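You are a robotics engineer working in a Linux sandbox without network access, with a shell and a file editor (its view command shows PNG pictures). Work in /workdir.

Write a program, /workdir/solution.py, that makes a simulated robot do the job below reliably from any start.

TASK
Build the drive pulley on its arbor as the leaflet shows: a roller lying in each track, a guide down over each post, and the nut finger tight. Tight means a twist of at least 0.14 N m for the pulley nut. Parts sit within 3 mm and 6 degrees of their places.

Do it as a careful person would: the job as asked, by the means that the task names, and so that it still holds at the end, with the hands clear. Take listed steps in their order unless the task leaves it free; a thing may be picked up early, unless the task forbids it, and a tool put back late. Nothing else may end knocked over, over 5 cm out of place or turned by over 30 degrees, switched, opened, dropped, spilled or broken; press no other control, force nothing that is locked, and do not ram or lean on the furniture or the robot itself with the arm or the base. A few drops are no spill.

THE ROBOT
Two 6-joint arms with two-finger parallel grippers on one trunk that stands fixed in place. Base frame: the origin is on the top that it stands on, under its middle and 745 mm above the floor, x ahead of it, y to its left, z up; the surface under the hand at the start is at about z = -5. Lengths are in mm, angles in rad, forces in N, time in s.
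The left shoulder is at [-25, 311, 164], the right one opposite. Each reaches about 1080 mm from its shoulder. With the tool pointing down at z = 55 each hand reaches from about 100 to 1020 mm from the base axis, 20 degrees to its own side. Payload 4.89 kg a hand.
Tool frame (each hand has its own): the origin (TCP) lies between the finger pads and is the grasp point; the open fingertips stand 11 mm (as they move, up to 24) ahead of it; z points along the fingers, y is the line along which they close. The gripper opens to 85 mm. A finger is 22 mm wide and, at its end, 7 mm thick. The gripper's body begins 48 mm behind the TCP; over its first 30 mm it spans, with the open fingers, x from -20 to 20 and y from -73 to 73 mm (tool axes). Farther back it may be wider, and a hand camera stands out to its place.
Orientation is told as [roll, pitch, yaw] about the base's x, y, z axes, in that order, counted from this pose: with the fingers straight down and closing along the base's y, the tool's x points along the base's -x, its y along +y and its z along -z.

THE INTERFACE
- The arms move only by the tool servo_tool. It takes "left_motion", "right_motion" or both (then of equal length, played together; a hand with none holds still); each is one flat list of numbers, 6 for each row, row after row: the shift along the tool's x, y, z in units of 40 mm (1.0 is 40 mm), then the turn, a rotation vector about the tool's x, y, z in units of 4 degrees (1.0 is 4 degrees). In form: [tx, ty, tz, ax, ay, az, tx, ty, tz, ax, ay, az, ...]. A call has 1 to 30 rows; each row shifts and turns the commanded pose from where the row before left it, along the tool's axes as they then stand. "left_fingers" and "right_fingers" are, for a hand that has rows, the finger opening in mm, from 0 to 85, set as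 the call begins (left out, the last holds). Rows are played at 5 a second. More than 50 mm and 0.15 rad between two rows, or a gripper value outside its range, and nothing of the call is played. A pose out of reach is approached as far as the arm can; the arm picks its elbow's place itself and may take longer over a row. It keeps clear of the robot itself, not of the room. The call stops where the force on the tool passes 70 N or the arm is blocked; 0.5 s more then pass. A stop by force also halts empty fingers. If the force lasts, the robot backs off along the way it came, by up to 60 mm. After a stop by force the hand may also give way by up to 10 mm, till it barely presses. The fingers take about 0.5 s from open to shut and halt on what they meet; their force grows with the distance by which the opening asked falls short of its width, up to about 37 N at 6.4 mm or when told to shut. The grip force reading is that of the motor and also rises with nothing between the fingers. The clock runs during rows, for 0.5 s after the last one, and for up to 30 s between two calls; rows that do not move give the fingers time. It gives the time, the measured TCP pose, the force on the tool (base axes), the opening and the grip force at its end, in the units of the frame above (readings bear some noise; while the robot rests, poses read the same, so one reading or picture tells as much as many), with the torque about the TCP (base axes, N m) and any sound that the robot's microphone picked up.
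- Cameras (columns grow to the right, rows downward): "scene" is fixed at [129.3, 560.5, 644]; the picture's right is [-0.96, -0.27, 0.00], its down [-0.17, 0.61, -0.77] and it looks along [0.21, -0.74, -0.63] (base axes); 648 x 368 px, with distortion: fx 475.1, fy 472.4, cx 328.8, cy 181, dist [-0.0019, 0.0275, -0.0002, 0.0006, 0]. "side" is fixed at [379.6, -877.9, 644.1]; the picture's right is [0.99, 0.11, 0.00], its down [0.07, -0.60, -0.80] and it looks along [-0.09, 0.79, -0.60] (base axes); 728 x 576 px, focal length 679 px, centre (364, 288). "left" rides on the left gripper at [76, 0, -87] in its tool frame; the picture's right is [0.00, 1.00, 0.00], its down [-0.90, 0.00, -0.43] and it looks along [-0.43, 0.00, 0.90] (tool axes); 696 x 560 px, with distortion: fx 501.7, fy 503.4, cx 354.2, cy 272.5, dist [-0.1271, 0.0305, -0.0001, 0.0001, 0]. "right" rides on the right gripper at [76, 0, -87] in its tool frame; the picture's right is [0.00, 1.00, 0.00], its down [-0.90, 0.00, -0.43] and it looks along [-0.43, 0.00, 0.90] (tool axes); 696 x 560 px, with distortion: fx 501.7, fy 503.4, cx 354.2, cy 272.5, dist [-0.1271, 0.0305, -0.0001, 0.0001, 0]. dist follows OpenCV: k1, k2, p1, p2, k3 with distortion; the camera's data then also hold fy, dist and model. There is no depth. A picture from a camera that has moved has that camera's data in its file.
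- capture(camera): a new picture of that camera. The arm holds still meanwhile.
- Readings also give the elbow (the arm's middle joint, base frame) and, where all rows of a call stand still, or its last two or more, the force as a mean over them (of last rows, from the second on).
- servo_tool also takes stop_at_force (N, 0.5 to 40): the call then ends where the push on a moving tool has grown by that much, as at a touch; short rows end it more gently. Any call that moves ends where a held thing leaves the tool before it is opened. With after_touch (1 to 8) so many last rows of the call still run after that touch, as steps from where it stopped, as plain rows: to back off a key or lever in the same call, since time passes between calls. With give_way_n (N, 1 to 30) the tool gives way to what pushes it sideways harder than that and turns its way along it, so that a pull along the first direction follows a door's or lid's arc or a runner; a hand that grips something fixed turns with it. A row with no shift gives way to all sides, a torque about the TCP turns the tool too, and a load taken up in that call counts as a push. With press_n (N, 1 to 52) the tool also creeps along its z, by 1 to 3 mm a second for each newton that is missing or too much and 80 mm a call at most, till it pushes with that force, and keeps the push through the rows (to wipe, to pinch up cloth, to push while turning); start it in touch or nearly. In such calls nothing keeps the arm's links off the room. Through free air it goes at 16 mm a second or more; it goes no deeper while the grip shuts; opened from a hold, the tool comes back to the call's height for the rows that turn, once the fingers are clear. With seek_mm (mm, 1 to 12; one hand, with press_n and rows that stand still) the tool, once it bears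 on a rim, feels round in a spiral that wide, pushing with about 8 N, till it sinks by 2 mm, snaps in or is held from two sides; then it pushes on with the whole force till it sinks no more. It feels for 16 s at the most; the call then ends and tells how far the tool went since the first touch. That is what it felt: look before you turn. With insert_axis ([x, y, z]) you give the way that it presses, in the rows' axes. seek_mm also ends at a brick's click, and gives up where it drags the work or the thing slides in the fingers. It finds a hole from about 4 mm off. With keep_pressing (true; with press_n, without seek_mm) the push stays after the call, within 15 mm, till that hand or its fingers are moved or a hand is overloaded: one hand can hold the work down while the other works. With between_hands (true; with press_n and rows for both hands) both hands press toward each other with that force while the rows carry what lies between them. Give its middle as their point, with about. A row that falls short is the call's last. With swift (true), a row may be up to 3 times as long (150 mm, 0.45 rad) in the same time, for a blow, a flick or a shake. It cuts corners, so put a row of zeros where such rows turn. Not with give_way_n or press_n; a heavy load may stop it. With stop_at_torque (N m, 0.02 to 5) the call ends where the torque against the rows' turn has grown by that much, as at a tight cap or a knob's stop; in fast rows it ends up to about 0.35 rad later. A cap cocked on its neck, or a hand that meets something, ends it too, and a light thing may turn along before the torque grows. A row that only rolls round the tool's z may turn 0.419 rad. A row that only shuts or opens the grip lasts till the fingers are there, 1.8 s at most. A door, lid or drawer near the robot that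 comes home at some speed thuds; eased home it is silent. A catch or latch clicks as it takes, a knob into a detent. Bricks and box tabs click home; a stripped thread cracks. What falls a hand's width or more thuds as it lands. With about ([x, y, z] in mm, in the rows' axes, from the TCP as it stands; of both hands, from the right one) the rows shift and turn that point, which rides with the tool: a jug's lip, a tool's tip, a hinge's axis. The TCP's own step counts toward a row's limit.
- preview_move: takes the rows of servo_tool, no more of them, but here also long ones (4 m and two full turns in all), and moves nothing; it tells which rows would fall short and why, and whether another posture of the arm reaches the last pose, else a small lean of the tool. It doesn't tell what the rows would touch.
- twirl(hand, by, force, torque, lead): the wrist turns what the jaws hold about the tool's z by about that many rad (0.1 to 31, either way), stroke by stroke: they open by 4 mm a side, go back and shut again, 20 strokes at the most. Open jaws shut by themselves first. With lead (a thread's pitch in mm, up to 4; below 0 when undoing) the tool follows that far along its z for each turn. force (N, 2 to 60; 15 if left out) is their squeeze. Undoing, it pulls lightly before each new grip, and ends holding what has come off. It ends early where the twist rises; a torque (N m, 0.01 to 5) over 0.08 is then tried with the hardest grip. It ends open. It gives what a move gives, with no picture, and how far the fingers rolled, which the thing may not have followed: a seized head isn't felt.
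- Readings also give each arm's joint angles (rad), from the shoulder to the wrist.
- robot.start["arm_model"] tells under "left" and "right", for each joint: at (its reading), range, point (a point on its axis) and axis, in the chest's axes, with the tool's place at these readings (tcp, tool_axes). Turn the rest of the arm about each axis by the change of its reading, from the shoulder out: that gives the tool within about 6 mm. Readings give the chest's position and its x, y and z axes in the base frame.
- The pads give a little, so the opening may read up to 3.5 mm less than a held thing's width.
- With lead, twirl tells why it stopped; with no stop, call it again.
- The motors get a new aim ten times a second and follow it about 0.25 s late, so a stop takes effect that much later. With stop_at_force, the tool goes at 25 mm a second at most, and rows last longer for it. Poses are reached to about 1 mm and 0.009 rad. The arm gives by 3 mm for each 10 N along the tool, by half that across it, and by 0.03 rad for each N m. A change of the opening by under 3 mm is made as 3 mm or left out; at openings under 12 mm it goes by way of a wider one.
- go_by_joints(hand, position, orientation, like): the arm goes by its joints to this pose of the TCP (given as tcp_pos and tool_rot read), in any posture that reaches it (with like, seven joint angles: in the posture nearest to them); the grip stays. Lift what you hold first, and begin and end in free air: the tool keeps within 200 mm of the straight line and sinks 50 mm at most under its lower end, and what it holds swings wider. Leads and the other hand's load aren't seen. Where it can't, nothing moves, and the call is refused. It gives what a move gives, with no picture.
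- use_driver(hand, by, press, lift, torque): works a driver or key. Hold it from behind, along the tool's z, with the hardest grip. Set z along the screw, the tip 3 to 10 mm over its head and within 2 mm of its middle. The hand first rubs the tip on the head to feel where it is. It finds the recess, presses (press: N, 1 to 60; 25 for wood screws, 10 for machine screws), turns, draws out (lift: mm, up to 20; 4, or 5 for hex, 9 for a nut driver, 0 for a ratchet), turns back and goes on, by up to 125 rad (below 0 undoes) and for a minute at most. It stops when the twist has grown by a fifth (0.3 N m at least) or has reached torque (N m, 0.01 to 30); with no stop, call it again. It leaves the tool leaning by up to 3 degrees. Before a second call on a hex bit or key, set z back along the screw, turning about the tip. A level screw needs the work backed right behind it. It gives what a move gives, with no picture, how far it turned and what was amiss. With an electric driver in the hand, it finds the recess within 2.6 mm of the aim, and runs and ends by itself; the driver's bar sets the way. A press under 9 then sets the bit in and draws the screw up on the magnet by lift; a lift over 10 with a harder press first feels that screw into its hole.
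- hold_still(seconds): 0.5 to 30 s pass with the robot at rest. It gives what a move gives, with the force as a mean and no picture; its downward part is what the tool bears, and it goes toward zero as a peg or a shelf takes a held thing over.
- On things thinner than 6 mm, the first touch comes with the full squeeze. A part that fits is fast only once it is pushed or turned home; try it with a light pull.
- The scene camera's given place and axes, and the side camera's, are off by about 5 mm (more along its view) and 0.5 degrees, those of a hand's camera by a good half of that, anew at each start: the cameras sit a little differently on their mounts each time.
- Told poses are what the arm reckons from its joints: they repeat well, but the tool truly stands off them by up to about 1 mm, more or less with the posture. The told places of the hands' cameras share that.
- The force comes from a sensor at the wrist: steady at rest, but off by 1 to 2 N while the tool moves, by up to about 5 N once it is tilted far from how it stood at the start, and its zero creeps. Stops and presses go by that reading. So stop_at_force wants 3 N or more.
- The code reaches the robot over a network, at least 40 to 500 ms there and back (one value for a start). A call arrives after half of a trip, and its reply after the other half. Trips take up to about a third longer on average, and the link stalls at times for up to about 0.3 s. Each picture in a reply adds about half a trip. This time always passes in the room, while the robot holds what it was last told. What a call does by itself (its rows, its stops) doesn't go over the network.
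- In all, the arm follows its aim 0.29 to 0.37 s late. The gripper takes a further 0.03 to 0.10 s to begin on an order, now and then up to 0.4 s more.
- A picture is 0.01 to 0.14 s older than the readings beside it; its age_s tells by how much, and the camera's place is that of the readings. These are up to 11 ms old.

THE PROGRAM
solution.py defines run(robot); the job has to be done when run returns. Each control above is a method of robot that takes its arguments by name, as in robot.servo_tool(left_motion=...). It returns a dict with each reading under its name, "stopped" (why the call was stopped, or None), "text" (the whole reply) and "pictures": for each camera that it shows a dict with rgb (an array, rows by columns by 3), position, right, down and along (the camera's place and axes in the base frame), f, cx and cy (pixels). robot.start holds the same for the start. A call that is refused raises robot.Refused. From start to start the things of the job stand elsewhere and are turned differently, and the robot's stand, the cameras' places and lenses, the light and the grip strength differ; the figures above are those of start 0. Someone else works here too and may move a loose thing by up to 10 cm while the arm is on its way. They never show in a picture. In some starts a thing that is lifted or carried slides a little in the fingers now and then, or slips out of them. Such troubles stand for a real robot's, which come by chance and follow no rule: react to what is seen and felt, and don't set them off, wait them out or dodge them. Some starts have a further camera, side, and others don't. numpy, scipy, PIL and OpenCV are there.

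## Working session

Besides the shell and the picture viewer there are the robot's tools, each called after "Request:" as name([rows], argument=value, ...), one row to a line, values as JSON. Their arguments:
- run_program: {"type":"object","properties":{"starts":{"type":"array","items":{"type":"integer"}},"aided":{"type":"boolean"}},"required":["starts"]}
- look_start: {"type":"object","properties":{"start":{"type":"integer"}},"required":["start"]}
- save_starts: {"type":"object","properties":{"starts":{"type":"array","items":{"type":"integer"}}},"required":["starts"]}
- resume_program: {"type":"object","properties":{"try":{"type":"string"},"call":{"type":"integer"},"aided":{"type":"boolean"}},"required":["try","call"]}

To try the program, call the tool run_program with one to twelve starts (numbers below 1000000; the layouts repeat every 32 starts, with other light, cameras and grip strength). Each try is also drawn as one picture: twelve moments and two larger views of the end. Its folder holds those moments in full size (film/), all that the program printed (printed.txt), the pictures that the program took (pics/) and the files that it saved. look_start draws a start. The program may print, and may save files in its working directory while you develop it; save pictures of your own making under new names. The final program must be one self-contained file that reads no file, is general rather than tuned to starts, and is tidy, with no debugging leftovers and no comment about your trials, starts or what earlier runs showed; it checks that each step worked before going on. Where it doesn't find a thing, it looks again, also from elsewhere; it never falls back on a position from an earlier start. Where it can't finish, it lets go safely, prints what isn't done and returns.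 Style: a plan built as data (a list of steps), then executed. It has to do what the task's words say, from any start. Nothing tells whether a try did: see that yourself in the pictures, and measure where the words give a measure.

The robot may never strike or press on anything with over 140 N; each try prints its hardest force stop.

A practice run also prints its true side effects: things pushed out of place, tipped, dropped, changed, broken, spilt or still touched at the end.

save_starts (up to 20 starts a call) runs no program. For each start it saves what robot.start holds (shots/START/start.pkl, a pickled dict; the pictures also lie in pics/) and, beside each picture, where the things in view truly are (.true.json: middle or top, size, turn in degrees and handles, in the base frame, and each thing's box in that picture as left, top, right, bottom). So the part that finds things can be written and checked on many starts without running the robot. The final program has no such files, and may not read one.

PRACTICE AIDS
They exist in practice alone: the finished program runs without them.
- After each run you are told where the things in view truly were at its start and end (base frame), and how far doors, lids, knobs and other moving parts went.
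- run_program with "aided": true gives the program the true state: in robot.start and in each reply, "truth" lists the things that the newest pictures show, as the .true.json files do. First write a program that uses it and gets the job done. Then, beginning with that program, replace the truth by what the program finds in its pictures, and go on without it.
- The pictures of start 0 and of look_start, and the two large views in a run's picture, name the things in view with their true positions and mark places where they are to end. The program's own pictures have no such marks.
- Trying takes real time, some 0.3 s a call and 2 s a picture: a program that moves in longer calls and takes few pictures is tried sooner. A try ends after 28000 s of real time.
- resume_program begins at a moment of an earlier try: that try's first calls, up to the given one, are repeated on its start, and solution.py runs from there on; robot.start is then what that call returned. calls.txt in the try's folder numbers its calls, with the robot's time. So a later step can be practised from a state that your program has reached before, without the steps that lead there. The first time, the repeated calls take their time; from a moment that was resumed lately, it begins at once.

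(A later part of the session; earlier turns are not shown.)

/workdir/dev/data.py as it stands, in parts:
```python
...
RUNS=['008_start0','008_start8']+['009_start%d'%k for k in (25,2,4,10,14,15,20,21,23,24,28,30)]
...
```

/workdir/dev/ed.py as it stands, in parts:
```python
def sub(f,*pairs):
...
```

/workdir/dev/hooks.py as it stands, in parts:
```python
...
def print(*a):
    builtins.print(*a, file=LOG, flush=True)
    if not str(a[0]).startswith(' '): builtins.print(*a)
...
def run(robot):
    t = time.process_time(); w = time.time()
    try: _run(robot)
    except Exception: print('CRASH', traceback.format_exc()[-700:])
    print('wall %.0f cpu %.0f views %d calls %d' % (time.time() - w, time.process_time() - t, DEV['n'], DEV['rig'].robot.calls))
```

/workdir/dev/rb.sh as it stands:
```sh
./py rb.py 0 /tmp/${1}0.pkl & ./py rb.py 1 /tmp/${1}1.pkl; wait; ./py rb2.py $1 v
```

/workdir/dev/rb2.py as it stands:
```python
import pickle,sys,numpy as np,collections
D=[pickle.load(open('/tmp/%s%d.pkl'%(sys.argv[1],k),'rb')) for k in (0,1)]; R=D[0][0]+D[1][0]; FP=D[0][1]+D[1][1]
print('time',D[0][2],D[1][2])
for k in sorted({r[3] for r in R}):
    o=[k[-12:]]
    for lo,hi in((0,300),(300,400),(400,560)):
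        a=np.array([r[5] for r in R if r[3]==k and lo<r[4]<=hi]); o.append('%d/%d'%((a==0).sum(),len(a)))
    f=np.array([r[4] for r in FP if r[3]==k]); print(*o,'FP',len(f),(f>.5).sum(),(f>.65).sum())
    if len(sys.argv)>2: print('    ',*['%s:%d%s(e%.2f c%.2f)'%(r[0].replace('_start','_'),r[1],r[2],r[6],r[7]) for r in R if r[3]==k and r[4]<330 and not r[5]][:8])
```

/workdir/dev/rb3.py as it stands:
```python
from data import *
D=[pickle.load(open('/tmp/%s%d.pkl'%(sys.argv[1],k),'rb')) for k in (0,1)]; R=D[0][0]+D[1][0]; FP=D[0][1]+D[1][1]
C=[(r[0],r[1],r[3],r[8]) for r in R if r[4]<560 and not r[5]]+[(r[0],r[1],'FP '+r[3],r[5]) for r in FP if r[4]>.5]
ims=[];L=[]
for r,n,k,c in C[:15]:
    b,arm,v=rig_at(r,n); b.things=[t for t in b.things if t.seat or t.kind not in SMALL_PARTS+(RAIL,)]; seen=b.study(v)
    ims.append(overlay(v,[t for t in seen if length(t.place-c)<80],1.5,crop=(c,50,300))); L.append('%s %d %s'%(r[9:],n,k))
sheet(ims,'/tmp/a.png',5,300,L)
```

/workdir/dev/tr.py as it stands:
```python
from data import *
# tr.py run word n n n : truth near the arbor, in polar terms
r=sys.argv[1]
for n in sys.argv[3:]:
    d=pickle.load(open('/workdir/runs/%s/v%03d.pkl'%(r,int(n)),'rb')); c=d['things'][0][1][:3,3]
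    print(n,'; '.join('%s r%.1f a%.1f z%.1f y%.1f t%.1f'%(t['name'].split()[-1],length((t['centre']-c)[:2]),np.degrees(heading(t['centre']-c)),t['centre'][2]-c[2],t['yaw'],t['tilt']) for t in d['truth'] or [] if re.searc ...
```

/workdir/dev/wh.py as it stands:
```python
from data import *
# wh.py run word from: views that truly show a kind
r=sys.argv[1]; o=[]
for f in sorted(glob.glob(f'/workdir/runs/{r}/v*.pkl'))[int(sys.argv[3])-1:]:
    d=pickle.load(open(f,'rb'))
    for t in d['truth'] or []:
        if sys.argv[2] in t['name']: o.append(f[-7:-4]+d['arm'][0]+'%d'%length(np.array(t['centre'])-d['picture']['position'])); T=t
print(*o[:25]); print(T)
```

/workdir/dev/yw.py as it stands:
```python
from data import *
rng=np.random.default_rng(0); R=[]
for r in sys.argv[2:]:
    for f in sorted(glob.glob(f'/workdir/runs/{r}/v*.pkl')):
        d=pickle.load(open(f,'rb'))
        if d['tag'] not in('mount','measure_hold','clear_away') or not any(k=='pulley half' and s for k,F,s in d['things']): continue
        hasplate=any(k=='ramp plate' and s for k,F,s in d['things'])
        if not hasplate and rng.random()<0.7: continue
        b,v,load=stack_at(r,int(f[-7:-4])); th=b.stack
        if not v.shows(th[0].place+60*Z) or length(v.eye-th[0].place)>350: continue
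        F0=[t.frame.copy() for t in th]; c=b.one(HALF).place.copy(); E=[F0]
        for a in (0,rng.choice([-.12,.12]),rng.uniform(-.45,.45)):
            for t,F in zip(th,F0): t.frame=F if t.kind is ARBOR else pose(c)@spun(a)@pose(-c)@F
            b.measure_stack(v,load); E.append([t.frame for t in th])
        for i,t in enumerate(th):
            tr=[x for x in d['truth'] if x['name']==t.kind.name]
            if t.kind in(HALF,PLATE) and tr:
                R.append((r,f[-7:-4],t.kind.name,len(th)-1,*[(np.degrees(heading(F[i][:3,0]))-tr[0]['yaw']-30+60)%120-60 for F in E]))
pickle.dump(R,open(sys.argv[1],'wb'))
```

Request:
run_program(starts=[8,15,18,23,65,39,41,44,43,52,57,60], aided=true)

```text
start 8: the program ran to its end; ended at 80 s after 52 calls; force stops 0; side effects: none; picture: runs/028_start8/film.png
truly, at the start (base frame, mm): black spacer ring middle [416.0, -131.0, 13.0], turned -53.0 degrees; steel bush middle [94.0, -245.0, 10.0], turned 110.0 degrees; pulley half middle [216.0, 68.0, 15.0], turned 166.0 degrees; ramp plate middle [236.0, 284.0, -1.0], turned -161.0 degrees; pulley washer middle [447.0, -171.0, 12.0], turned -53.0 degrees; roller weight middle [293.0, -171.0, 13.0], turned 145.0 degrees; roller weight middle [288.0, -95.0, 11.0], turned -53.0 degrees; roller weight middle [182.0, -288.0, 3.0], turned 30.0 degrees; roller weight middle [424.0, -363.0, 3.0], turned 54.0 degrees; roller weight middle [377.0, -399.0, 3.0], turned 65.0 degrees; roller weight middle [273.0, -388.0, 3.0], turned 160.0 degrees; nylon guide middle [229.0, -278.0, 2.0], turned -48.0 degrees; nylon guide middle [73.0, 70.0, 2.0], turned -124.0 degrees; nylon guide middle [-49.0, 70.0, 2.0], turned 29.0 degrees; pulley nut middle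 [164.0, 231.0, -1.0], turned 127.0 degrees; leaflet middle [526.0, 30.0, 126.0], turned -54.0 degrees
truly, at the end (base frame, mm): black spacer ring middle [416.0, -131.0, 13.0], turned -53.0 degrees; steel bush middle [94.0, -245.0, 10.0], turned 110.0 degrees; pulley half middle [216.0, 68.0, 15.0], turned 166.0 degrees; ramp plate middle [236.0, 284.0, -1.0], turned -161.0 degrees; pulley washer middle [447.0, -171.0, 12.0], turned -53.0 degrees; roller weight middle [293.0, -171.0, 13.0], turned 145.0 degrees; roller weight middle [288.0, -95.0, 11.0], turned -53.0 degrees; roller weight middle [182.0, -288.0, 3.0], turned 30.0 degrees; roller weight middle [424.0, -363.0, 3.0], turned 54.0 degrees; roller weight middle [377.0, -399.0, 3.0], turned 65.0 degrees; roller weight middle [273.0, -388.0, 3.0], turned 160.0 degrees; nylon guide middle [229.0, -278.0, 2.0], turned -48.0 degrees; nylon guide middle [73.0, 70.0, 2.0], turned -124.0 degrees; nylon guide middle [-49.0, 70.0, 2.0], turned 29.0 degrees; pulley nut middle [164.0, 231.0, -1.0], turned 127.0 degrees; roller board middle [303.0, -234.0, -1.0], turned -55.0 degrees
CRASH erform
    return action(self, *arguments)
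  File "solution.py", line 1924, in g
    print(' >', name, 'cpu %.1f' % (time.process_time() - t), *(after(self, r, b, *a, **k) if after else ()))
                                                                ~~~~~^^^^^^^^^^^^^^^^^^^^^
  File "solution.py", line 1931, in <lambda>
    wrap(Bench, 'calibrate', lambda s, r, b: [s.one(ARBOR).place, {a.name: a.mount * [1, 1, 1, 57, 57, 57] for a in s.calibrated}, list(s.calibrated.values())])
                                                                                                                                        ^^^^^^^^^^^^^^^^^^^
AttributeError: 'list' object has no attribute 'values'

wall 67 cpu 4 views 15 calls 52

start 15: the program ran to its end; ended at 87 s after 50 calls; force stops 0; side effects: none; picture: runs/028_start15/film.png
truly, at the start (base frame, mm): black spacer ring middle [344.0, -238.0, 11.0], turned -124.0 degrees; steel bush middle [188.0, -130.0, 8.0], turned -142.0 degrees; pulley half middle [150.0, 160.0, 13.0], turned -102.0 degrees; ramp plate middle [406.0, 132.0, -3.0], turned -65.0 degrees; pulley washer middle [316.0, -279.0, 10.0], turned -124.0 degrees; roller weight middle [432.0, -92.0, 1.0], turned -28.0 degrees; roller weight middle [382.0, -70.0, 1.0], turned 127.0 degrees; roller weight middle [136.0, -50.0, 1.0], turned -83.0 degrees; roller weight middle [268.0, 49.0, 1.0], turned 69.0 degrees; roller weight middle [8.0, -128.0, 1.0], turned -58.0 degrees; roller weight middle [135.0, -268.0, 9.0], turned -168.0 degrees; nylon guide middle [304.0, 237.0, 0.0], turned 33.0 degrees; nylon guide middle [172.0, 5.0, 0.0], turned 22.0 degrees; nylon guide middle [413.0, -27.0, 0.0], turned 119.0 degrees; pulley nut middle [269.0, 144.0, -3.0], turned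 149.0 degrees; leaflet middle [620.0, -73.0, 124.0], turned -93.0 degrees
truly, at the end (base frame, mm): black spacer ring middle [344.0, -238.0, 11.0], turned -124.0 degrees; steel bush middle [188.0, -130.0, 8.0], turned -142.0 degrees; pulley half middle [150.0, 160.0, 13.0], turned -102.0 degrees; ramp plate middle [406.0, 132.0, -3.0], turned -65.0 degrees; pulley washer middle [316.0, -279.0, 10.0], turned -124.0 degrees; roller weight middle [432.0, -92.0, 1.0], turned -28.0 degrees; roller weight middle [382.0, -70.0, 1.0], turned 127.0 degrees; roller weight middle [136.0, -50.0, 1.0], turned -83.0 degrees; roller weight middle [268.0, 49.0, 1.0], turned 69.0 degrees; roller weight middle [8.0, -128.0, 1.0], turned -58.0 degrees; roller weight middle [135.0, -268.0, 9.0], turned -168.0 degrees; nylon guide middle [304.0, 237.0, 0.0], turned 33.0 degrees; nylon guide middle [172.0, 5.0, 0.0], turned 22.0 degrees; nylon guide middle [413.0, -27.0, 0.0], turned 119.0 degrees; pulley nut middle [269.0, 144.0, -3.0], turned 149.0 degrees; ring board middle [311.0, -287.0, 0.0], turned -124.0 degrees
CRASH erform
    return action(self, *arguments)
  File "solution.py", line 1924, in g
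    print(' >', name, 'cpu %.1f' % (time.process_time() - t), *(after(self, r, b, *a, **k) if after else ()))
                                                                ~~~~~^^^^^^^^^^^^^^^^^^^^^
  File "solution.py", line 1931, in <lambda>
    wrap(Bench, 'calibrate', lambda s, r, b: [s.one(ARBOR).place, {a.name: a.mount * [1, 1, 1, 57, 57, 57] for a in s.calibrated}, list(s.calibrated.values())])
                                                                                                                                        ^^^^^^^^^^^^^^^^^^^
AttributeError: 'list' object has no attribute 'values'

wall 69 cpu 4 views 15 calls 50

start 18: the program ran to its end; ended at 70 s after 50 calls; force stops 0; side effects: none; picture: runs/028_start18/film.png
truly, at the start (base frame, mm): black spacer ring middle [415.0, -251.0, 11.0], turned -92.0 degrees; steel bush middle [262.0, -75.0, 9.0], turned -14.0 degrees; pulley half middle [138.0, 4.0, 13.0], turned 179.0 degrees; ramp plate middle [425.0, 182.0, -2.0], turned -59.0 degrees; pulley washer middle [413.0, -301.0, 11.0], turned -92.0 degrees; roller weight middle [255.0, -139.0, 2.0], turned -177.0 degrees; roller weight middle [331.0, -71.0, 10.0], turned 179.0 degrees; roller weight middle [422.0, -90.0, 10.0], turned -159.0 degrees; roller weight middle [199.0, -215.0, 2.0], turned -146.0 degrees; roller weight middle [491.0, -206.0, 2.0], turned -125.0 degrees; roller weight middle [264.0, -468.0, 2.0], turned -40.0 degrees; nylon guide middle [199.0, -168.0, 0.0], turned 108.0 degrees; nylon guide middle [251.0, 89.0, 0.0], turned 140.0 degrees; nylon guide middle [427.0, -169.0, 0.0], turned -151.0 degrees; pulley nut middle [297.0, -12.0, -2.0], turned -44.0 degrees; leaflet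 middle [691.0, -167.0, 124.0], turned -92.0 degrees
truly, at the end (base frame, mm): black spacer ring middle [415.0, -251.0, 11.0], turned -92.0 degrees; steel bush middle [262.0, -75.0, 9.0], turned -14.0 degrees; pulley half middle [138.0, 4.0, 13.0], turned 179.0 degrees; ramp plate middle [425.0, 182.0, -2.0], turned -59.0 degrees; pulley washer middle [413.0, -301.0, 11.0], turned -92.0 degrees; roller weight middle [255.0, -139.0, 2.0], turned -177.0 degrees; roller weight middle [331.0, -71.0, 10.0], turned 179.0 degrees; roller weight middle [422.0, -90.0, 10.0], turned -159.0 degrees; roller weight middle [199.0, -215.0, 2.0], turned -146.0 degrees; roller weight middle [491.0, -206.0, 2.0], turned -125.0 degrees; roller weight middle [264.0, -468.0, 2.0], turned -40.0 degrees; nylon guide middle [199.0, -168.0, 0.0], turned 108.0 degrees; nylon guide middle [251.0, 89.0, 0.0], turned 140.0 degrees; nylon guide middle [427.0, -169.0, 0.0], turned -151.0 degrees; pulley nut middle [297.0, -12.0, -2.0], turned -44.0 degrees; ring board middle [413.0, -311.0, 1.0], turned -92.0 degrees
CRASH erform
    return action(self, *arguments)
  File "solution.py", line 1924, in g
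    print(' >', name, 'cpu %.1f' % (time.process_time() - t), *(after(self, r, b, *a, **k) if after else ()))
                                                                ~~~~~^^^^^^^^^^^^^^^^^^^^^
  File "solution.py", line 1931, in <lambda>
    wrap(Bench, 'calibrate', lambda s, r, b: [s.one(ARBOR).place, {a.name: a.mount * [1, 1, 1, 57, 57, 57] for a in s.calibrated}, list(s.calibrated.values())])
                                                                                                                                        ^^^^^^^^^^^^^^^^^^^
AttributeError: 'list' object has no attribute 'values'

wall 60 cpu 4 views 15 calls 50

start 23: the program ran to its end; ended at 72 s after 50 calls; force stops 0; side effects: none; picture: runs/028_start23/film.png
truly, at the start (base frame, mm): black spacer ring middle [371.0, -188.0, 16.0], turned -88.0 degrees; steel bush middle [339.0, -224.0, 16.0], turned 97.0 degrees; pulley half middle [124.0, 180.0, 18.0], turned 73.0 degrees; ramp plate middle [295.0, 145.0, 3.0], turned 126.0 degrees; pulley washer middle [373.0, -238.0, 16.0], turned -88.0 degrees; roller weight middle [234.0, -388.0, 7.0], turned -56.0 degrees; roller weight middle [461.0, -166.0, 7.0], turned 32.0 degrees; roller weight middle [132.0, 29.0, 7.0], turned 123.0 degrees; roller weight middle [184.0, -110.0, 7.0], turned 143.0 degrees; roller weight middle [171.0, -207.0, 5.0], turned 111.0 degrees; roller weight middle [414.0, -105.0, 7.0], turned -149.0 degrees; nylon guide middle [150.0, -221.0, 5.0], turned 180.0 degrees; nylon guide middle [433.0, -40.0, 5.0], turned -116.0 degrees; nylon guide middle [146.0, -371.0, 5.0], turned 15.0 degrees; pulley nut middle [206.0, -32.0, 3.0], turned -129.0 degrees; leaflet middle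 [610.0, -20.0, 130.0], turned -93.0 degrees
truly, at the end (base frame, mm): black spacer ring middle [371.0, -188.0, 16.0], turned -88.0 degrees; steel bush middle [339.0, -224.0, 16.0], turned 97.0 degrees; pulley half middle [124.0, 180.0, 18.0], turned 73.0 degrees; ramp plate middle [295.0, 145.0, 3.0], turned 126.0 degrees; pulley washer middle [373.0, -238.0, 16.0], turned -88.0 degrees; roller weight middle [234.0, -388.0, 7.0], turned -56.0 degrees; roller weight middle [461.0, -166.0, 7.0], turned 32.0 degrees; roller weight middle [132.0, 29.0, 7.0], turned 123.0 degrees; roller weight middle [184.0, -110.0, 7.0], turned 143.0 degrees; roller weight middle [171.0, -207.0, 5.0], turned 111.0 degrees; roller weight middle [414.0, -105.0, 7.0], turned -149.0 degrees; nylon guide middle [150.0, -221.0, 5.0], turned 180.0 degrees; nylon guide middle [433.0, -40.0, 5.0], turned -116.0 degrees; nylon guide middle [146.0, -371.0, 5.0], turned 15.0 degrees; pulley nut middle [206.0, -32.0, 3.0], turned -129.0 degrees; ring board middle [374.0, -248.0, 6.0], turned -88.0 degrees
CRASH erform
    return action(self, *arguments)
  File "solution.py", line 1924, in g
    print(' >', name, 'cpu %.1f' % (time.process_time() - t), *(after(self, r, b, *a, **k) if after else ()))
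                                                                ~~~~~^^^^^^^^^^^^^^^^^^^^^
  File "solution.py", line 1931, in <lambda>
    wrap(Bench, 'calibrate', lambda s, r, b: [s.one(ARBOR).place, {a.name: a.mount * [1, 1, 1, 57, 57, 57] for a in s.calibrated}, list(s.calibrated.values())])
                                                                                                                                        ^^^^^^^^^^^^^^^^^^^
AttributeError: 'list' object has no attribute 'values'

wall 62 cpu 4 views 15 calls 50

start 65: the program ran to its end; ended at 82 s after 50 calls; force stops 0; side effects: none; picture: runs/028_start65/film.png
truly, at the start (base frame, mm): black spacer ring middle [356.0, -155.0, 11.0], turned -86.0 degrees; steel bush middle [438.0, -298.0, 8.0], turned -147.0 degrees; pulley half middle [238.0, 155.0, 13.0], turned 49.0 degrees; ramp plate middle [287.0, 367.0, -3.0], turned -73.0 degrees; pulley washer middle [359.0, -205.0, 10.0], turned -86.0 degrees; roller weight middle [138.0, -82.0, 1.0], turned -33.0 degrees; roller weight middle [402.0, 29.0, 1.0], turned -41.0 degrees; roller weight middle [246.0, -237.0, 9.0], turned -98.0 degrees; roller weight middle [212.0, -83.0, 1.0], turned -105.0 degrees; roller weight middle [96.0, -129.0, 1.0], turned -42.0 degrees; roller weight middle [135.0, 68.0, 1.0], turned -109.0 degrees; nylon guide middle [450.0, 136.0, 0.0], turned -179.0 degrees; nylon guide middle [430.0, -94.0, 0.0], turned 119.0 degrees; nylon guide middle [160.0, -368.0, 0.0], turned 80.0 degrees; pulley nut middle [412.0, -40.0, -3.0], turned 15.0 degrees; leaflet middle [627.0, 17.0, 124.0], turned -78.0 degrees
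truly, at the end (base frame, mm): black spacer ring middle [356.0, -155.0, 11.0], turned -86.0 degrees; steel bush middle [438.0, -298.0, 8.0], turned -147.0 degrees; pulley half middle [238.0, 155.0, 13.0], turned 49.0 degrees; ramp plate middle [287.0, 367.0, -3.0], turned -73.0 degrees; pulley washer middle [359.0, -205.0, 10.0], turned -86.0 degrees; roller weight middle [138.0, -82.0, 1.0], turned -33.0 degrees; roller weight middle [402.0, 29.0, 1.0], turned -41.0 degrees; roller weight middle [246.0, -237.0, 9.0], turned -98.0 degrees; roller weight middle [212.0, -83.0, 1.0], turned -105.0 degrees; roller weight middle [96.0, -129.0, 1.0], turned -42.0 degrees; roller weight middle [135.0, 68.0, 1.0], turned -109.0 degrees; nylon guide middle [450.0, 136.0, 0.0], turned -179.0 degrees; nylon guide middle [430.0, -94.0, 0.0], turned 119.0 degrees; nylon guide middle [160.0, -368.0, 0.0], turned 80.0 degrees; pulley nut middle [412.0, -40.0, -3.0], turned 15.0 degrees; ring board middle [359.0, -215.0, 0.0], turned -86.0 degrees
CRASH erform
    return action(self, *arguments)
  File "solution.py", line 1924, in g
    print(' >', name, 'cpu %.1f' % (time.process_time() - t), *(after(self, r, b, *a, **k) if after else ()))
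                                                                ~~~~~^^^^^^^^^^^^^^^^^^^^^
  File "solution.py", line 1931, in <lambda>
    wrap(Bench, 'calibrate', lambda s, r, b: [s.one(ARBOR).place, {a.name: a.mount * [1, 1, 1, 57, 57, 57] for a in s.calibrated}, list(s.calibrated.values())])
                                                                                                                                        ^^^^^^^^^^^^^^^^^^^
AttributeError: 'list' object has no attribute 'values'

wall 69 cpu 4 views 15 calls 50

start 39: the program ran to its end; ended at 74 s after 51 calls; force stops 0; side effects: none; picture: runs/028_start39/film.png
truly, at the start (base frame, mm): black spacer ring middle [475.0, -221.0, 14.0], turned -82.0 degrees; steel bush middle [209.0, -131.0, 12.0], turned -44.0 degrees; pulley half middle [188.0, 11.0, 16.0], turned 142.0 degrees; ramp plate middle [549.0, 224.0, 1.0], turned 53.0 degrees; pulley washer middle [482.0, -271.0, 14.0], turned -82.0 degrees; roller weight middle [324.0, -137.0, 5.0], turned 101.0 degrees; roller weight middle [506.0, -118.0, 5.0], turned 9.0 degrees; roller weight middle [555.0, -300.0, 5.0], turned 48.0 degrees; roller weight middle [557.0, -228.0, 5.0], turned 85.0 degrees; roller weight middle [525.0, -29.0, 5.0], turned 125.0 degrees; roller weight middle [445.0, -78.0, 13.0], turned 164.0 degrees; nylon guide middle [232.0, -210.0, 3.0], turned 8.0 degrees; nylon guide middle [575.0, -193.0, 3.0], turned 100.0 degrees; nylon guide middle [316.0, -57.0, 3.0], turned -117.0 degrees; pulley nut middle [434.0, 71.0, 1.0], turned -107.0 degrees; ring board middle [484.0, -281.0, 4.0], turned -82.0 degrees
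truly, at the end (base frame, mm): black spacer ring middle [475.0, -221.0, 14.0], turned -82.0 degrees; steel bush middle [209.0, -131.0, 12.0], turned -44.0 degrees; pulley half middle [188.0, 11.0, 16.0], turned 142.0 degrees; ramp plate middle [549.0, 224.0, 1.0], turned 53.0 degrees; pulley washer middle [482.0, -271.0, 14.0], turned -82.0 degrees; roller weight middle [324.0, -137.0, 5.0], turned 101.0 degrees; roller weight middle [506.0, -118.0, 5.0], turned 9.0 degrees; roller weight middle [555.0, -300.0, 5.0], turned 48.0 degrees; roller weight middle [557.0, -228.0, 5.0], turned 85.0 degrees; roller weight middle [525.0, -29.0, 5.0], turned 125.0 degrees; roller weight middle [445.0, -78.0, 13.0], turned 164.0 degrees; nylon guide middle [232.0, -210.0, 3.0], turned 8.0 degrees; nylon guide middle [575.0, -193.0, 3.0], turned 100.0 degrees; nylon guide middle [316.0, -57.0, 3.0], turned -117.0 degrees; pulley nut middle [434.0, 71.0, 1.0], turned -107.0 degrees; ring board middle [484.0, -281.0, 4.0], turned -82.0 degrees
CRASH erform
    return action(self, *arguments)
  File "solution.py", line 1924, in g
    print(' >', name, 'cpu %.1f' % (time.process_time() - t), *(after(self, r, b, *a, **k) if after else ()))
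                                                                ~~~~~^^^^^^^^^^^^^^^^^^^^^
  File "solution.py", line 1931, in <lambda>
    wrap(Bench, 'calibrate', lambda s, r, b: [s.one(ARBOR).place, {a.name: a.mount * [1, 1, 1, 57, 57, 57] for a in s.calibrated}, list(s.calibrated.values())])
                                                                                                                                        ^^^^^^^^^^^^^^^^^^^
AttributeError: 'list' object has no attribute 'values'

wall 63 cpu 4 views 15 calls 51

start 41: the program ran to its end; ended at 72 s after 50 calls; force stops 0; side effects: none; picture: runs/028_start41/film.png
truly, at the start (base frame, mm): black spacer ring middle [463.0, -206.0, 16.0], turned -76.0 degrees; steel bush middle [271.0, -109.0, 13.0], turned -168.0 degrees; pulley half middle [240.0, 158.0, 18.0], turned -67.0 degrees; ramp plate middle [419.0, 173.0, 2.0], turned -56.0 degrees; pulley washer middle [476.0, -255.0, 15.0], turned -76.0 degrees; roller weight middle [604.0, -334.0, 6.0], turned 93.0 degrees; roller weight middle [456.0, 18.0, 6.0], turned 24.0 degrees; roller weight middle [209.0, -106.0, 6.0], turned 22.0 degrees; roller weight middle [490.0, -69.0, 6.0], turned -160.0 degrees; roller weight middle [173.0, -168.0, 6.0], turned 130.0 degrees; roller weight middle [312.0, -59.0, 14.0], turned 141.0 degrees; nylon guide middle [126.0, -75.0, 5.0], turned 124.0 degrees; nylon guide middle [501.0, -24.0, 5.0], turned -59.0 degrees; nylon guide middle [237.0, -328.0, 5.0], turned 76.0 degrees; pulley nut middle [377.0, 50.0, 2.0], turned -116.0 degrees; ring board middle [478.0, -264.0, 5.0], turned -76.0 degrees
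truly, at the end (base frame, mm): black spacer ring middle [463.0, -206.0, 16.0], turned -76.0 degrees; steel bush middle [271.0, -109.0, 13.0], turned -168.0 degrees; pulley half middle [240.0, 158.0, 18.0], turned -67.0 degrees; ramp plate middle [419.0, 173.0, 2.0], turned -56.0 degrees; pulley washer middle [476.0, -255.0, 15.0], turned -76.0 degrees; roller weight middle [604.0, -334.0, 6.0], turned 93.0 degrees; roller weight middle [456.0, 18.0, 6.0], turned 24.0 degrees; roller weight middle [209.0, -106.0, 6.0], turned 22.0 degrees; roller weight middle [490.0, -69.0, 6.0], turned -160.0 degrees; roller weight middle [173.0, -168.0, 6.0], turned 130.0 degrees; roller weight middle [312.0, -59.0, 14.0], turned 141.0 degrees; nylon guide middle [126.0, -75.0, 5.0], turned 124.0 degrees; nylon guide middle [501.0, -24.0, 5.0], turned -59.0 degrees; nylon guide middle [237.0, -328.0, 5.0], turned 76.0 degrees; pulley nut middle [377.0, 50.0, 2.0], turned -116.0 degrees; ring board middle [478.0, -264.0, 5.0], turned -76.0 degrees
CRASH erform
    return action(self, *arguments)
  File "solution.py", line 1924, in g
    print(' >', name, 'cpu %.1f' % (time.process_time() - t), *(after(self, r, b, *a, **k) if after else ()))
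                                                                ~~~~~^^^^^^^^^^^^^^^^^^^^^
  File "solution.py", line 1931, in <lambda>
    wrap(Bench, 'calibrate', lambda s, r, b: [s.one(ARBOR).place, {a.name: a.mount * [1, 1, 1, 57, 57, 57] for a in s.calibrated}, list(s.calibrated.values())])
                                                                                                                                        ^^^^^^^^^^^^^^^^^^^
AttributeError: 'list' object has no attribute 'values'

wall 62 cpu 4 views 15 calls 50

start 44: the program ran to its end; ended at 70 s after 51 calls; force stops 0; side effects: none; picture: runs/028_start44/film.png
truly, at the start (base frame, mm): black spacer ring middle [393.0, -312.0, 18.0], turned -76.0 degrees; steel bush middle [188.0, -494.0, 15.0], turned 159.0 degrees; pulley half middle [154.0, -58.0, 20.0], turned 28.0 degrees; ramp plate middle [366.0, 24.0, 4.0], turned -97.0 degrees; pulley washer middle [405.0, -361.0, 17.0], turned -76.0 degrees; roller weight middle [410.0, -105.0, 8.0], turned -121.0 degrees; roller weight middle [124.0, -278.0, 8.0], turned 90.0 degrees; roller weight middle [462.0, -194.0, 8.0], turned 2.0 degrees; roller weight middle [72.0, -253.0, 8.0], turned 56.0 degrees; roller weight middle [472.0, -108.0, 8.0], turned -112.0 degrees; roller weight middle [280.0, -74.0, 8.0], turned 91.0 degrees; nylon guide middle [164.0, -189.0, 7.0], turned -33.0 degrees; nylon guide middle [117.0, -200.0, 7.0], turned -143.0 degrees; nylon guide middle [213.0, -203.0, 7.0], turned 121.0 degrees; pulley nut middle [480.0, 61.0, 4.0], turned 92.0 degrees; ring board middle [407.0, -370.0, 7.0], turned -76.0 degrees
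truly, at the end (base frame, mm): black spacer ring middle [393.0, -312.0, 18.0], turned -76.0 degrees; steel bush middle [188.0, -494.0, 15.0], turned 159.0 degrees; pulley half middle [154.0, -58.0, 20.0], turned 28.0 degrees; ramp plate middle [366.0, 24.0, 4.0], turned -97.0 degrees; pulley washer middle [405.0, -361.0, 17.0], turned -76.0 degrees; roller weight middle [410.0, -105.0, 8.0], turned -121.0 degrees; roller weight middle [124.0, -278.0, 8.0], turned 90.0 degrees; roller weight middle [462.0, -194.0, 8.0], turned 2.0 degrees; roller weight middle [72.0, -253.0, 8.0], turned 56.0 degrees; roller weight middle [472.0, -108.0, 8.0], turned -112.0 degrees; roller weight middle [280.0, -74.0, 8.0], turned 91.0 degrees; nylon guide middle [164.0, -189.0, 7.0], turned -33.0 degrees; nylon guide middle [117.0, -200.0, 7.0], turned -143.0 degrees; nylon guide middle [213.0, -203.0, 7.0], turned 121.0 degrees; pulley nut middle [480.0, 61.0, 4.0], turned 92.0 degrees; ring board middle [407.0, -370.0, 7.0], turned -76.0 degrees
CRASH erform
    return action(self, *arguments)
  File "solution.py", line 1924, in g
    print(' >', name, 'cpu %.1f' % (time.process_time() - t), *(after(self, r, b, *a, **k) if after else ()))
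                                                                ~~~~~^^^^^^^^^^^^^^^^^^^^^
  File "solution.py", line 1931, in <lambda>
    wrap(Bench, 'calibrate', lambda s, r, b: [s.one(ARBOR).place, {a.name: a.mount * [1, 1, 1, 57, 57, 57] for a in s.calibrated}, list(s.calibrated.values())])
                                                                                                                                        ^^^^^^^^^^^^^^^^^^^
AttributeError: 'list' object has no attribute 'values'

wall 64 cpu 4 views 15 calls 51

start 43: the program ran to its end; ended at 89 s after 50 calls; force stops 0; side effects: none; picture: runs/028_start43/film.png
truly, at the start (base frame, mm): black spacer ring middle [436.0, -238.0, 18.0], turned -112.0 degrees; steel bush middle [289.0, -171.0, 10.0], turned -8.0 degrees; pulley half middle [454.0, 238.0, 20.0], turned 144.0 degrees; ramp plate middle [363.0, 72.0, 5.0], turned 104.0 degrees; pulley washer middle [417.0, -285.0, 18.0], turned -112.0 degrees; roller weight middle [150.0, -19.0, 9.0], turned 2.0 degrees; roller weight middle [50.0, -232.0, 9.0], turned -67.0 degrees; roller weight middle [314.0, -349.0, 9.0], turned -115.0 degrees; roller weight middle [220.0, -31.0, 7.0], turned -160.0 degrees; roller weight middle [306.0, -41.0, 17.0], turned 126.0 degrees; roller weight middle [164.0, -64.0, 9.0], turned 90.0 degrees; nylon guide middle [250.0, 150.0, 7.0], turned 96.0 degrees; nylon guide middle [227.0, -87.0, 7.0], turned 109.0 degrees; nylon guide middle [447.0, -55.0, 7.0], turned 110.0 degrees; pulley nut middle [443.0, -168.0, 5.0], turned 96.0 degrees; leaflet middle [633.0, -103.0, 131.0], turned -97.0 degrees
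truly, at the end (base frame, mm): black spacer ring middle [436.0, -238.0, 18.0], turned -112.0 degrees; steel bush middle [289.0, -171.0, 10.0], turned -8.0 degrees; pulley half middle [454.0, 238.0, 20.0], turned 144.0 degrees; ramp plate middle [363.0, 72.0, 5.0], turned 104.0 degrees; pulley washer middle [417.0, -285.0, 18.0], turned -112.0 degrees; roller weight middle [150.0, -19.0, 9.0], turned 2.0 degrees; roller weight middle [50.0, -232.0, 9.0], turned -67.0 degrees; roller weight middle [220.0, -31.0, 7.0], turned -160.0 degrees; roller weight middle [306.0, -41.0, 17.0], turned 126.0 degrees; roller weight middle [164.0, -64.0, 9.0], turned 90.0 degrees; nylon guide middle [250.0, 150.0, 7.0], turned 96.0 degrees; nylon guide middle [227.0, -87.0, 7.0], turned 109.0 degrees; nylon guide middle [447.0, -55.0, 7.0], turned 110.0 degrees; pulley nut middle [443.0, -168.0, 5.0], turned 96.0 degrees; roller board middle [209.0, -259.0, 5.0], turned -98.0 degrees; ring board middle [414.0, -294.0, 8.0], turned -112.0 degrees
CRASH erform
    return action(self, *arguments)
  File "solution.py", line 1924, in g
    print(' >', name, 'cpu %.1f' % (time.process_time() - t), *(after(self, r, b, *a, **k) if after else ()))
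                                                                ~~~~~^^^^^^^^^^^^^^^^^^^^^
  File "solution.py", line 1931, in <lambda>
    wrap(Bench, 'calibrate', lambda s, r, b: [s.one(ARBOR).place, {a.name: a.mount * [1, 1, 1, 57, 57, 57] for a in s.calibrated}, list(s.calibrated.values())])
                                                                                                                                        ^^^^^^^^^^^^^^^^^^^
AttributeError: 'list' object has no attribute 'values'

wall 68 cpu 4 views 15 calls 50

start 52: the program ran to its end; ended at 85 s after 53 calls; force stops 0; side effects: none; picture: runs/028_start52/film.png
truly, at the start (base frame, mm): black spacer ring middle [334.0, -358.0, 10.0], turned -101.0 degrees; steel bush middle [264.0, -391.0, 7.0], turned -54.0 degrees; pulley half middle [238.0, 21.0, 12.0], turned -178.0 degrees; ramp plate middle [461.0, -47.0, -3.0], turned -106.0 degrees; pulley washer middle [325.0, -407.0, 10.0], turned -101.0 degrees; roller weight middle [215.0, -173.0, 0.0], turned 157.0 degrees; roller weight middle [398.0, -284.0, 0.0], turned 150.0 degrees; roller weight middle [126.0, -328.0, 0.0], turned 63.0 degrees; roller weight middle [232.0, -277.0, 0.0], turned -62.0 degrees; roller weight middle [205.0, -233.0, 0.0], turned -162.0 degrees; roller weight middle [321.0, -556.0, 0.0], turned -12.0 degrees; nylon guide middle [357.0, -22.0, -1.0], turned -36.0 degrees; nylon guide middle [82.0, -125.0, -1.0], turned -75.0 degrees; nylon guide middle [164.0, -61.0, -1.0], turned -13.0 degrees; pulley nut middle [152.0, -217.0, -4.0], turned 19.0 degrees; leaflet middle [549.0, -366.0, 123.0], turned -97.0 degrees
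truly, at the end (base frame, mm): black spacer ring middle [334.0, -358.0, 10.0], turned -101.0 degrees; steel bush middle [264.0, -391.0, 7.0], turned -54.0 degrees; pulley half middle [238.0, 21.0, 12.0], turned -178.0 degrees; ramp plate middle [461.0, -47.0, -3.0], turned -106.0 degrees; pulley washer middle [325.0, -407.0, 10.0], turned -101.0 degrees; roller weight middle [215.0, -173.0, 0.0], turned 157.0 degrees; roller weight middle [398.0, -284.0, 0.0], turned 150.0 degrees; roller weight middle [126.0, -328.0, 0.0], turned 63.0 degrees; roller weight middle [232.0, -277.0, 0.0], turned -62.0 degrees; roller weight middle [205.0, -233.0, 0.0], turned -162.0 degrees; roller weight middle [321.0, -556.0, 0.0], turned -12.0 degrees; nylon guide middle [357.0, -22.0, -1.0], turned -36.0 degrees; nylon guide middle [82.0, -125.0, -1.0], turned -75.0 degrees; nylon guide middle [164.0, -61.0, -1.0], turned -13.0 degrees; pulley nut middle [152.0, -217.0, -4.0], turned 19.0 degrees; ring board middle [323.0, -417.0, -1.0], turned -101.0 degrees
CRASH erform
    return action(self, *arguments)
  File "solution.py", line 1924, in g
    print(' >', name, 'cpu %.1f' % (time.process_time() - t), *(after(self, r, b, *a, **k) if after else ()))
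                                                                ~~~~~^^^^^^^^^^^^^^^^^^^^^
  File "solution.py", line 1931, in <lambda>
    wrap(Bench, 'calibrate', lambda s, r, b: [s.one(ARBOR).place, {a.name: a.mount * [1, 1, 1, 57, 57, 57] for a in s.calibrated}, list(s.calibrated.values())])
                                                                                                                                        ^^^^^^^^^^^^^^^^^^^
AttributeError: 'list' object has no attribute 'values'

wall 70 cpu 4 views 15 calls 53

start 57: the program ran to its end; ended at 66 s after 51 calls; force stops 0; side effects: none; picture: runs/028_start57/film.png
truly, at the start (base frame, mm): black spacer ring middle [518.0, -176.0, 15.0], turned -36.0 degrees; steel bush middle [373.0, -93.0, 12.0], turned -179.0 degrees; pulley half middle [133.0, -183.0, 17.0], turned 28.0 degrees; ramp plate middle [241.0, 45.0, 1.0], turned -147.0 degrees; pulley washer middle [558.0, -205.0, 14.0], turned -36.0 degrees; roller weight middle [404.0, -477.0, 5.0], turned -168.0 degrees; roller weight middle [325.0, -252.0, 5.0], turned 34.0 degrees; roller weight middle [537.0, -330.0, 13.0], turned 56.0 degrees; roller weight middle [411.0, -139.0, 13.0], turned -132.0 degrees; roller weight middle [289.0, -137.0, 4.0], turned 147.0 degrees; roller weight middle [364.0, -351.0, 5.0], turned 34.0 degrees; nylon guide middle [320.0, -298.0, 4.0], turned -92.0 degrees; nylon guide middle [223.0, -335.0, 4.0], turned -85.0 degrees; nylon guide middle [547.0, -82.0, 4.0], turned 97.0 degrees; pulley nut middle [253.0, -107.0, 1.0], turned -145.0 degrees; leaflet middle [537.0, 84.0, 128.0], turned -31.0 degrees
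truly, at the end (base frame, mm): black spacer ring middle [518.0, -176.0, 15.0], turned -36.0 degrees; steel bush middle [373.0, -93.0, 12.0], turned -179.0 degrees; pulley half middle [133.0, -183.0, 17.0], turned 28.0 degrees; ramp plate middle [241.0, 45.0, 1.0], turned -147.0 degrees; pulley washer middle [558.0, -205.0, 14.0], turned -36.0 degrees; roller weight middle [404.0, -477.0, 5.0], turned -168.0 degrees; roller weight middle [325.0, -252.0, 5.0], turned 34.0 degrees; roller weight middle [537.0, -330.0, 13.0], turned 56.0 degrees; roller weight middle [411.0, -139.0, 13.0], turned -132.0 degrees; roller weight middle [289.0, -137.0, 4.0], turned 147.0 degrees; roller weight middle [364.0, -351.0, 5.0], turned 34.0 degrees; nylon guide middle [320.0, -298.0, 4.0], turned -92.0 degrees; nylon guide middle [223.0, -335.0, 4.0], turned -85.0 degrees; nylon guide middle [547.0, -82.0, 4.0], turned 97.0 degrees; pulley nut middle [253.0, -107.0, 1.0], turned -145.0 degrees; roller board middle [488.0, -318.0, 1.0], turned -37.0 degrees
CRASH erform
    return action(self, *arguments)
  File "solution.py", line 1924, in g
    print(' >', name, 'cpu %.1f' % (time.process_time() - t), *(after(self, r, b, *a, **k) if after else ()))
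                                                                ~~~~~^^^^^^^^^^^^^^^^^^^^^
  File "solution.py", line 1931, in <lambda>
    wrap(Bench, 'calibrate', lambda s, r, b: [s.one(ARBOR).place, {a.name: a.mount * [1, 1, 1, 57, 57, 57] for a in s.calibrated}, list(s.calibrated.values())])
                                                                                                                                        ^^^^^^^^^^^^^^^^^^^
AttributeError: 'list' object has no attribute 'values'

wall 59 cpu 4 views 15 calls 51

start 60: the program ran to its end; ended at 90 s after 51 calls; force stops 0; side effects: none; picture: runs/028_start60/film.png
truly, at the start (base frame, mm): black spacer ring middle [444.0, -263.0, 11.0], turned -91.0 degrees; steel bush middle [342.0, -217.0, 8.0], turned -15.0 degrees; pulley half middle [195.0, 93.0, 13.0], turned -41.0 degrees; ramp plate middle [408.0, 37.0, -2.0], turned -89.0 degrees; pulley washer middle [443.0, -313.0, 11.0], turned -91.0 degrees; roller weight middle [230.0, -114.0, 1.0], turned 176.0 degrees; roller weight middle [416.0, -165.0, 9.0], turned -83.0 degrees; roller weight middle [267.0, -83.0, 1.0], turned 76.0 degrees; roller weight middle [514.0, -145.0, 1.0], turned 175.0 degrees; roller weight middle [485.0, -51.0, 1.0], turned -157.0 degrees; roller weight middle [534.0, -390.0, 1.0], turned -73.0 degrees; nylon guide middle [324.0, -149.0, 0.0], turned 136.0 degrees; nylon guide middle [580.0, -196.0, 0.0], turned -134.0 degrees; nylon guide middle [544.0, -351.0, 0.0], turned -135.0 degrees; pulley nut middle [465.0, 152.0, -2.0], turned -4.0 degrees; ring board middle [443.0, -323.0, 1.0], turned -91.0 degrees
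truly, at the end (base frame, mm): black spacer ring middle [444.0, -263.0, 11.0], turned -91.0 degrees; steel bush middle [342.0, -217.0, 8.0], turned -15.0 degrees; pulley half middle [195.0, 93.0, 13.0], turned -41.0 degrees; ramp plate middle [408.0, 37.0, -2.0], turned -89.0 degrees; pulley washer middle [443.0, -313.0, 11.0], turned -91.0 degrees; roller weight middle [230.0, -114.0, 1.0], turned 176.0 degrees; roller weight middle [416.0, -165.0, 9.0], turned -83.0 degrees; roller weight middle [267.0, -83.0, 1.0], turned 76.0 degrees; roller weight middle [514.0, -145.0, 1.0], turned 175.0 degrees; roller weight middle [485.0, -51.0, 1.0], turned -157.0 degrees; roller weight middle [534.0, -390.0, 1.0], turned -73.0 degrees; nylon guide middle [324.0, -149.0, 0.0], turned 136.0 degrees; nylon guide middle [580.0, -196.0, 0.0], turned -134.0 degrees; nylon guide middle [544.0, -351.0, 0.0], turned -135.0 degrees; pulley nut middle [465.0, 152.0, -2.0], turned -4.0 degrees; ring board middle [443.0, -323.0, 1.0], turned -91.0 degrees
CRASH erform
    return action(self, *arguments)
  File "solution.py", line 1924, in g
    print(' >', name, 'cpu %.1f' % (time.process_time() - t), *(after(self, r, b, *a, **k) if after else ()))
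                                                                ~~~~~^^^^^^^^^^^^^^^^^^^^^
  File "solution.py", line 1931, in <lambda>
    wrap(Bench, 'calibrate', lambda s, r, b: [s.one(ARBOR).place, {a.name: a.mount * [1, 1, 1, 57, 57, 57] for a in s.calibrated}, list(s.calibrated.values())])
                                                                                                                                        ^^^^^^^^^^^^^^^^^^^
AttributeError: 'list' object has no attribute 'values'

wall 72 cpu 4 views 15 calls 51
```

```bash
cd /workdir/dev; python - <<'E'
from ed import sub
sub('/workdir/dev/hooks.py',", list(s.calibrated.values())])","])",
"""        print(' >', name, 'cpu %.1f' % (time.process_time() - t), *(after(self, r, b, *a, **k) if after else ()))
""","""        try: print(' >', name, 'cpu %.1f' % (time.process_time() - t), *(after(self, r, b, *a, **k) if after else ()))
        except Exception as e: print(' hook error', name, e)
""","traceback.format_exc()[-700:])","traceback.format_exc()[-120:]); print(' ', traceback.format_exc())")
E
sh build.sh 0; rm -rf ../runs/028_*; df -h /workdir | tail -1
```

```text
/dev/vda        252G  7.9G   74G  10% /
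```

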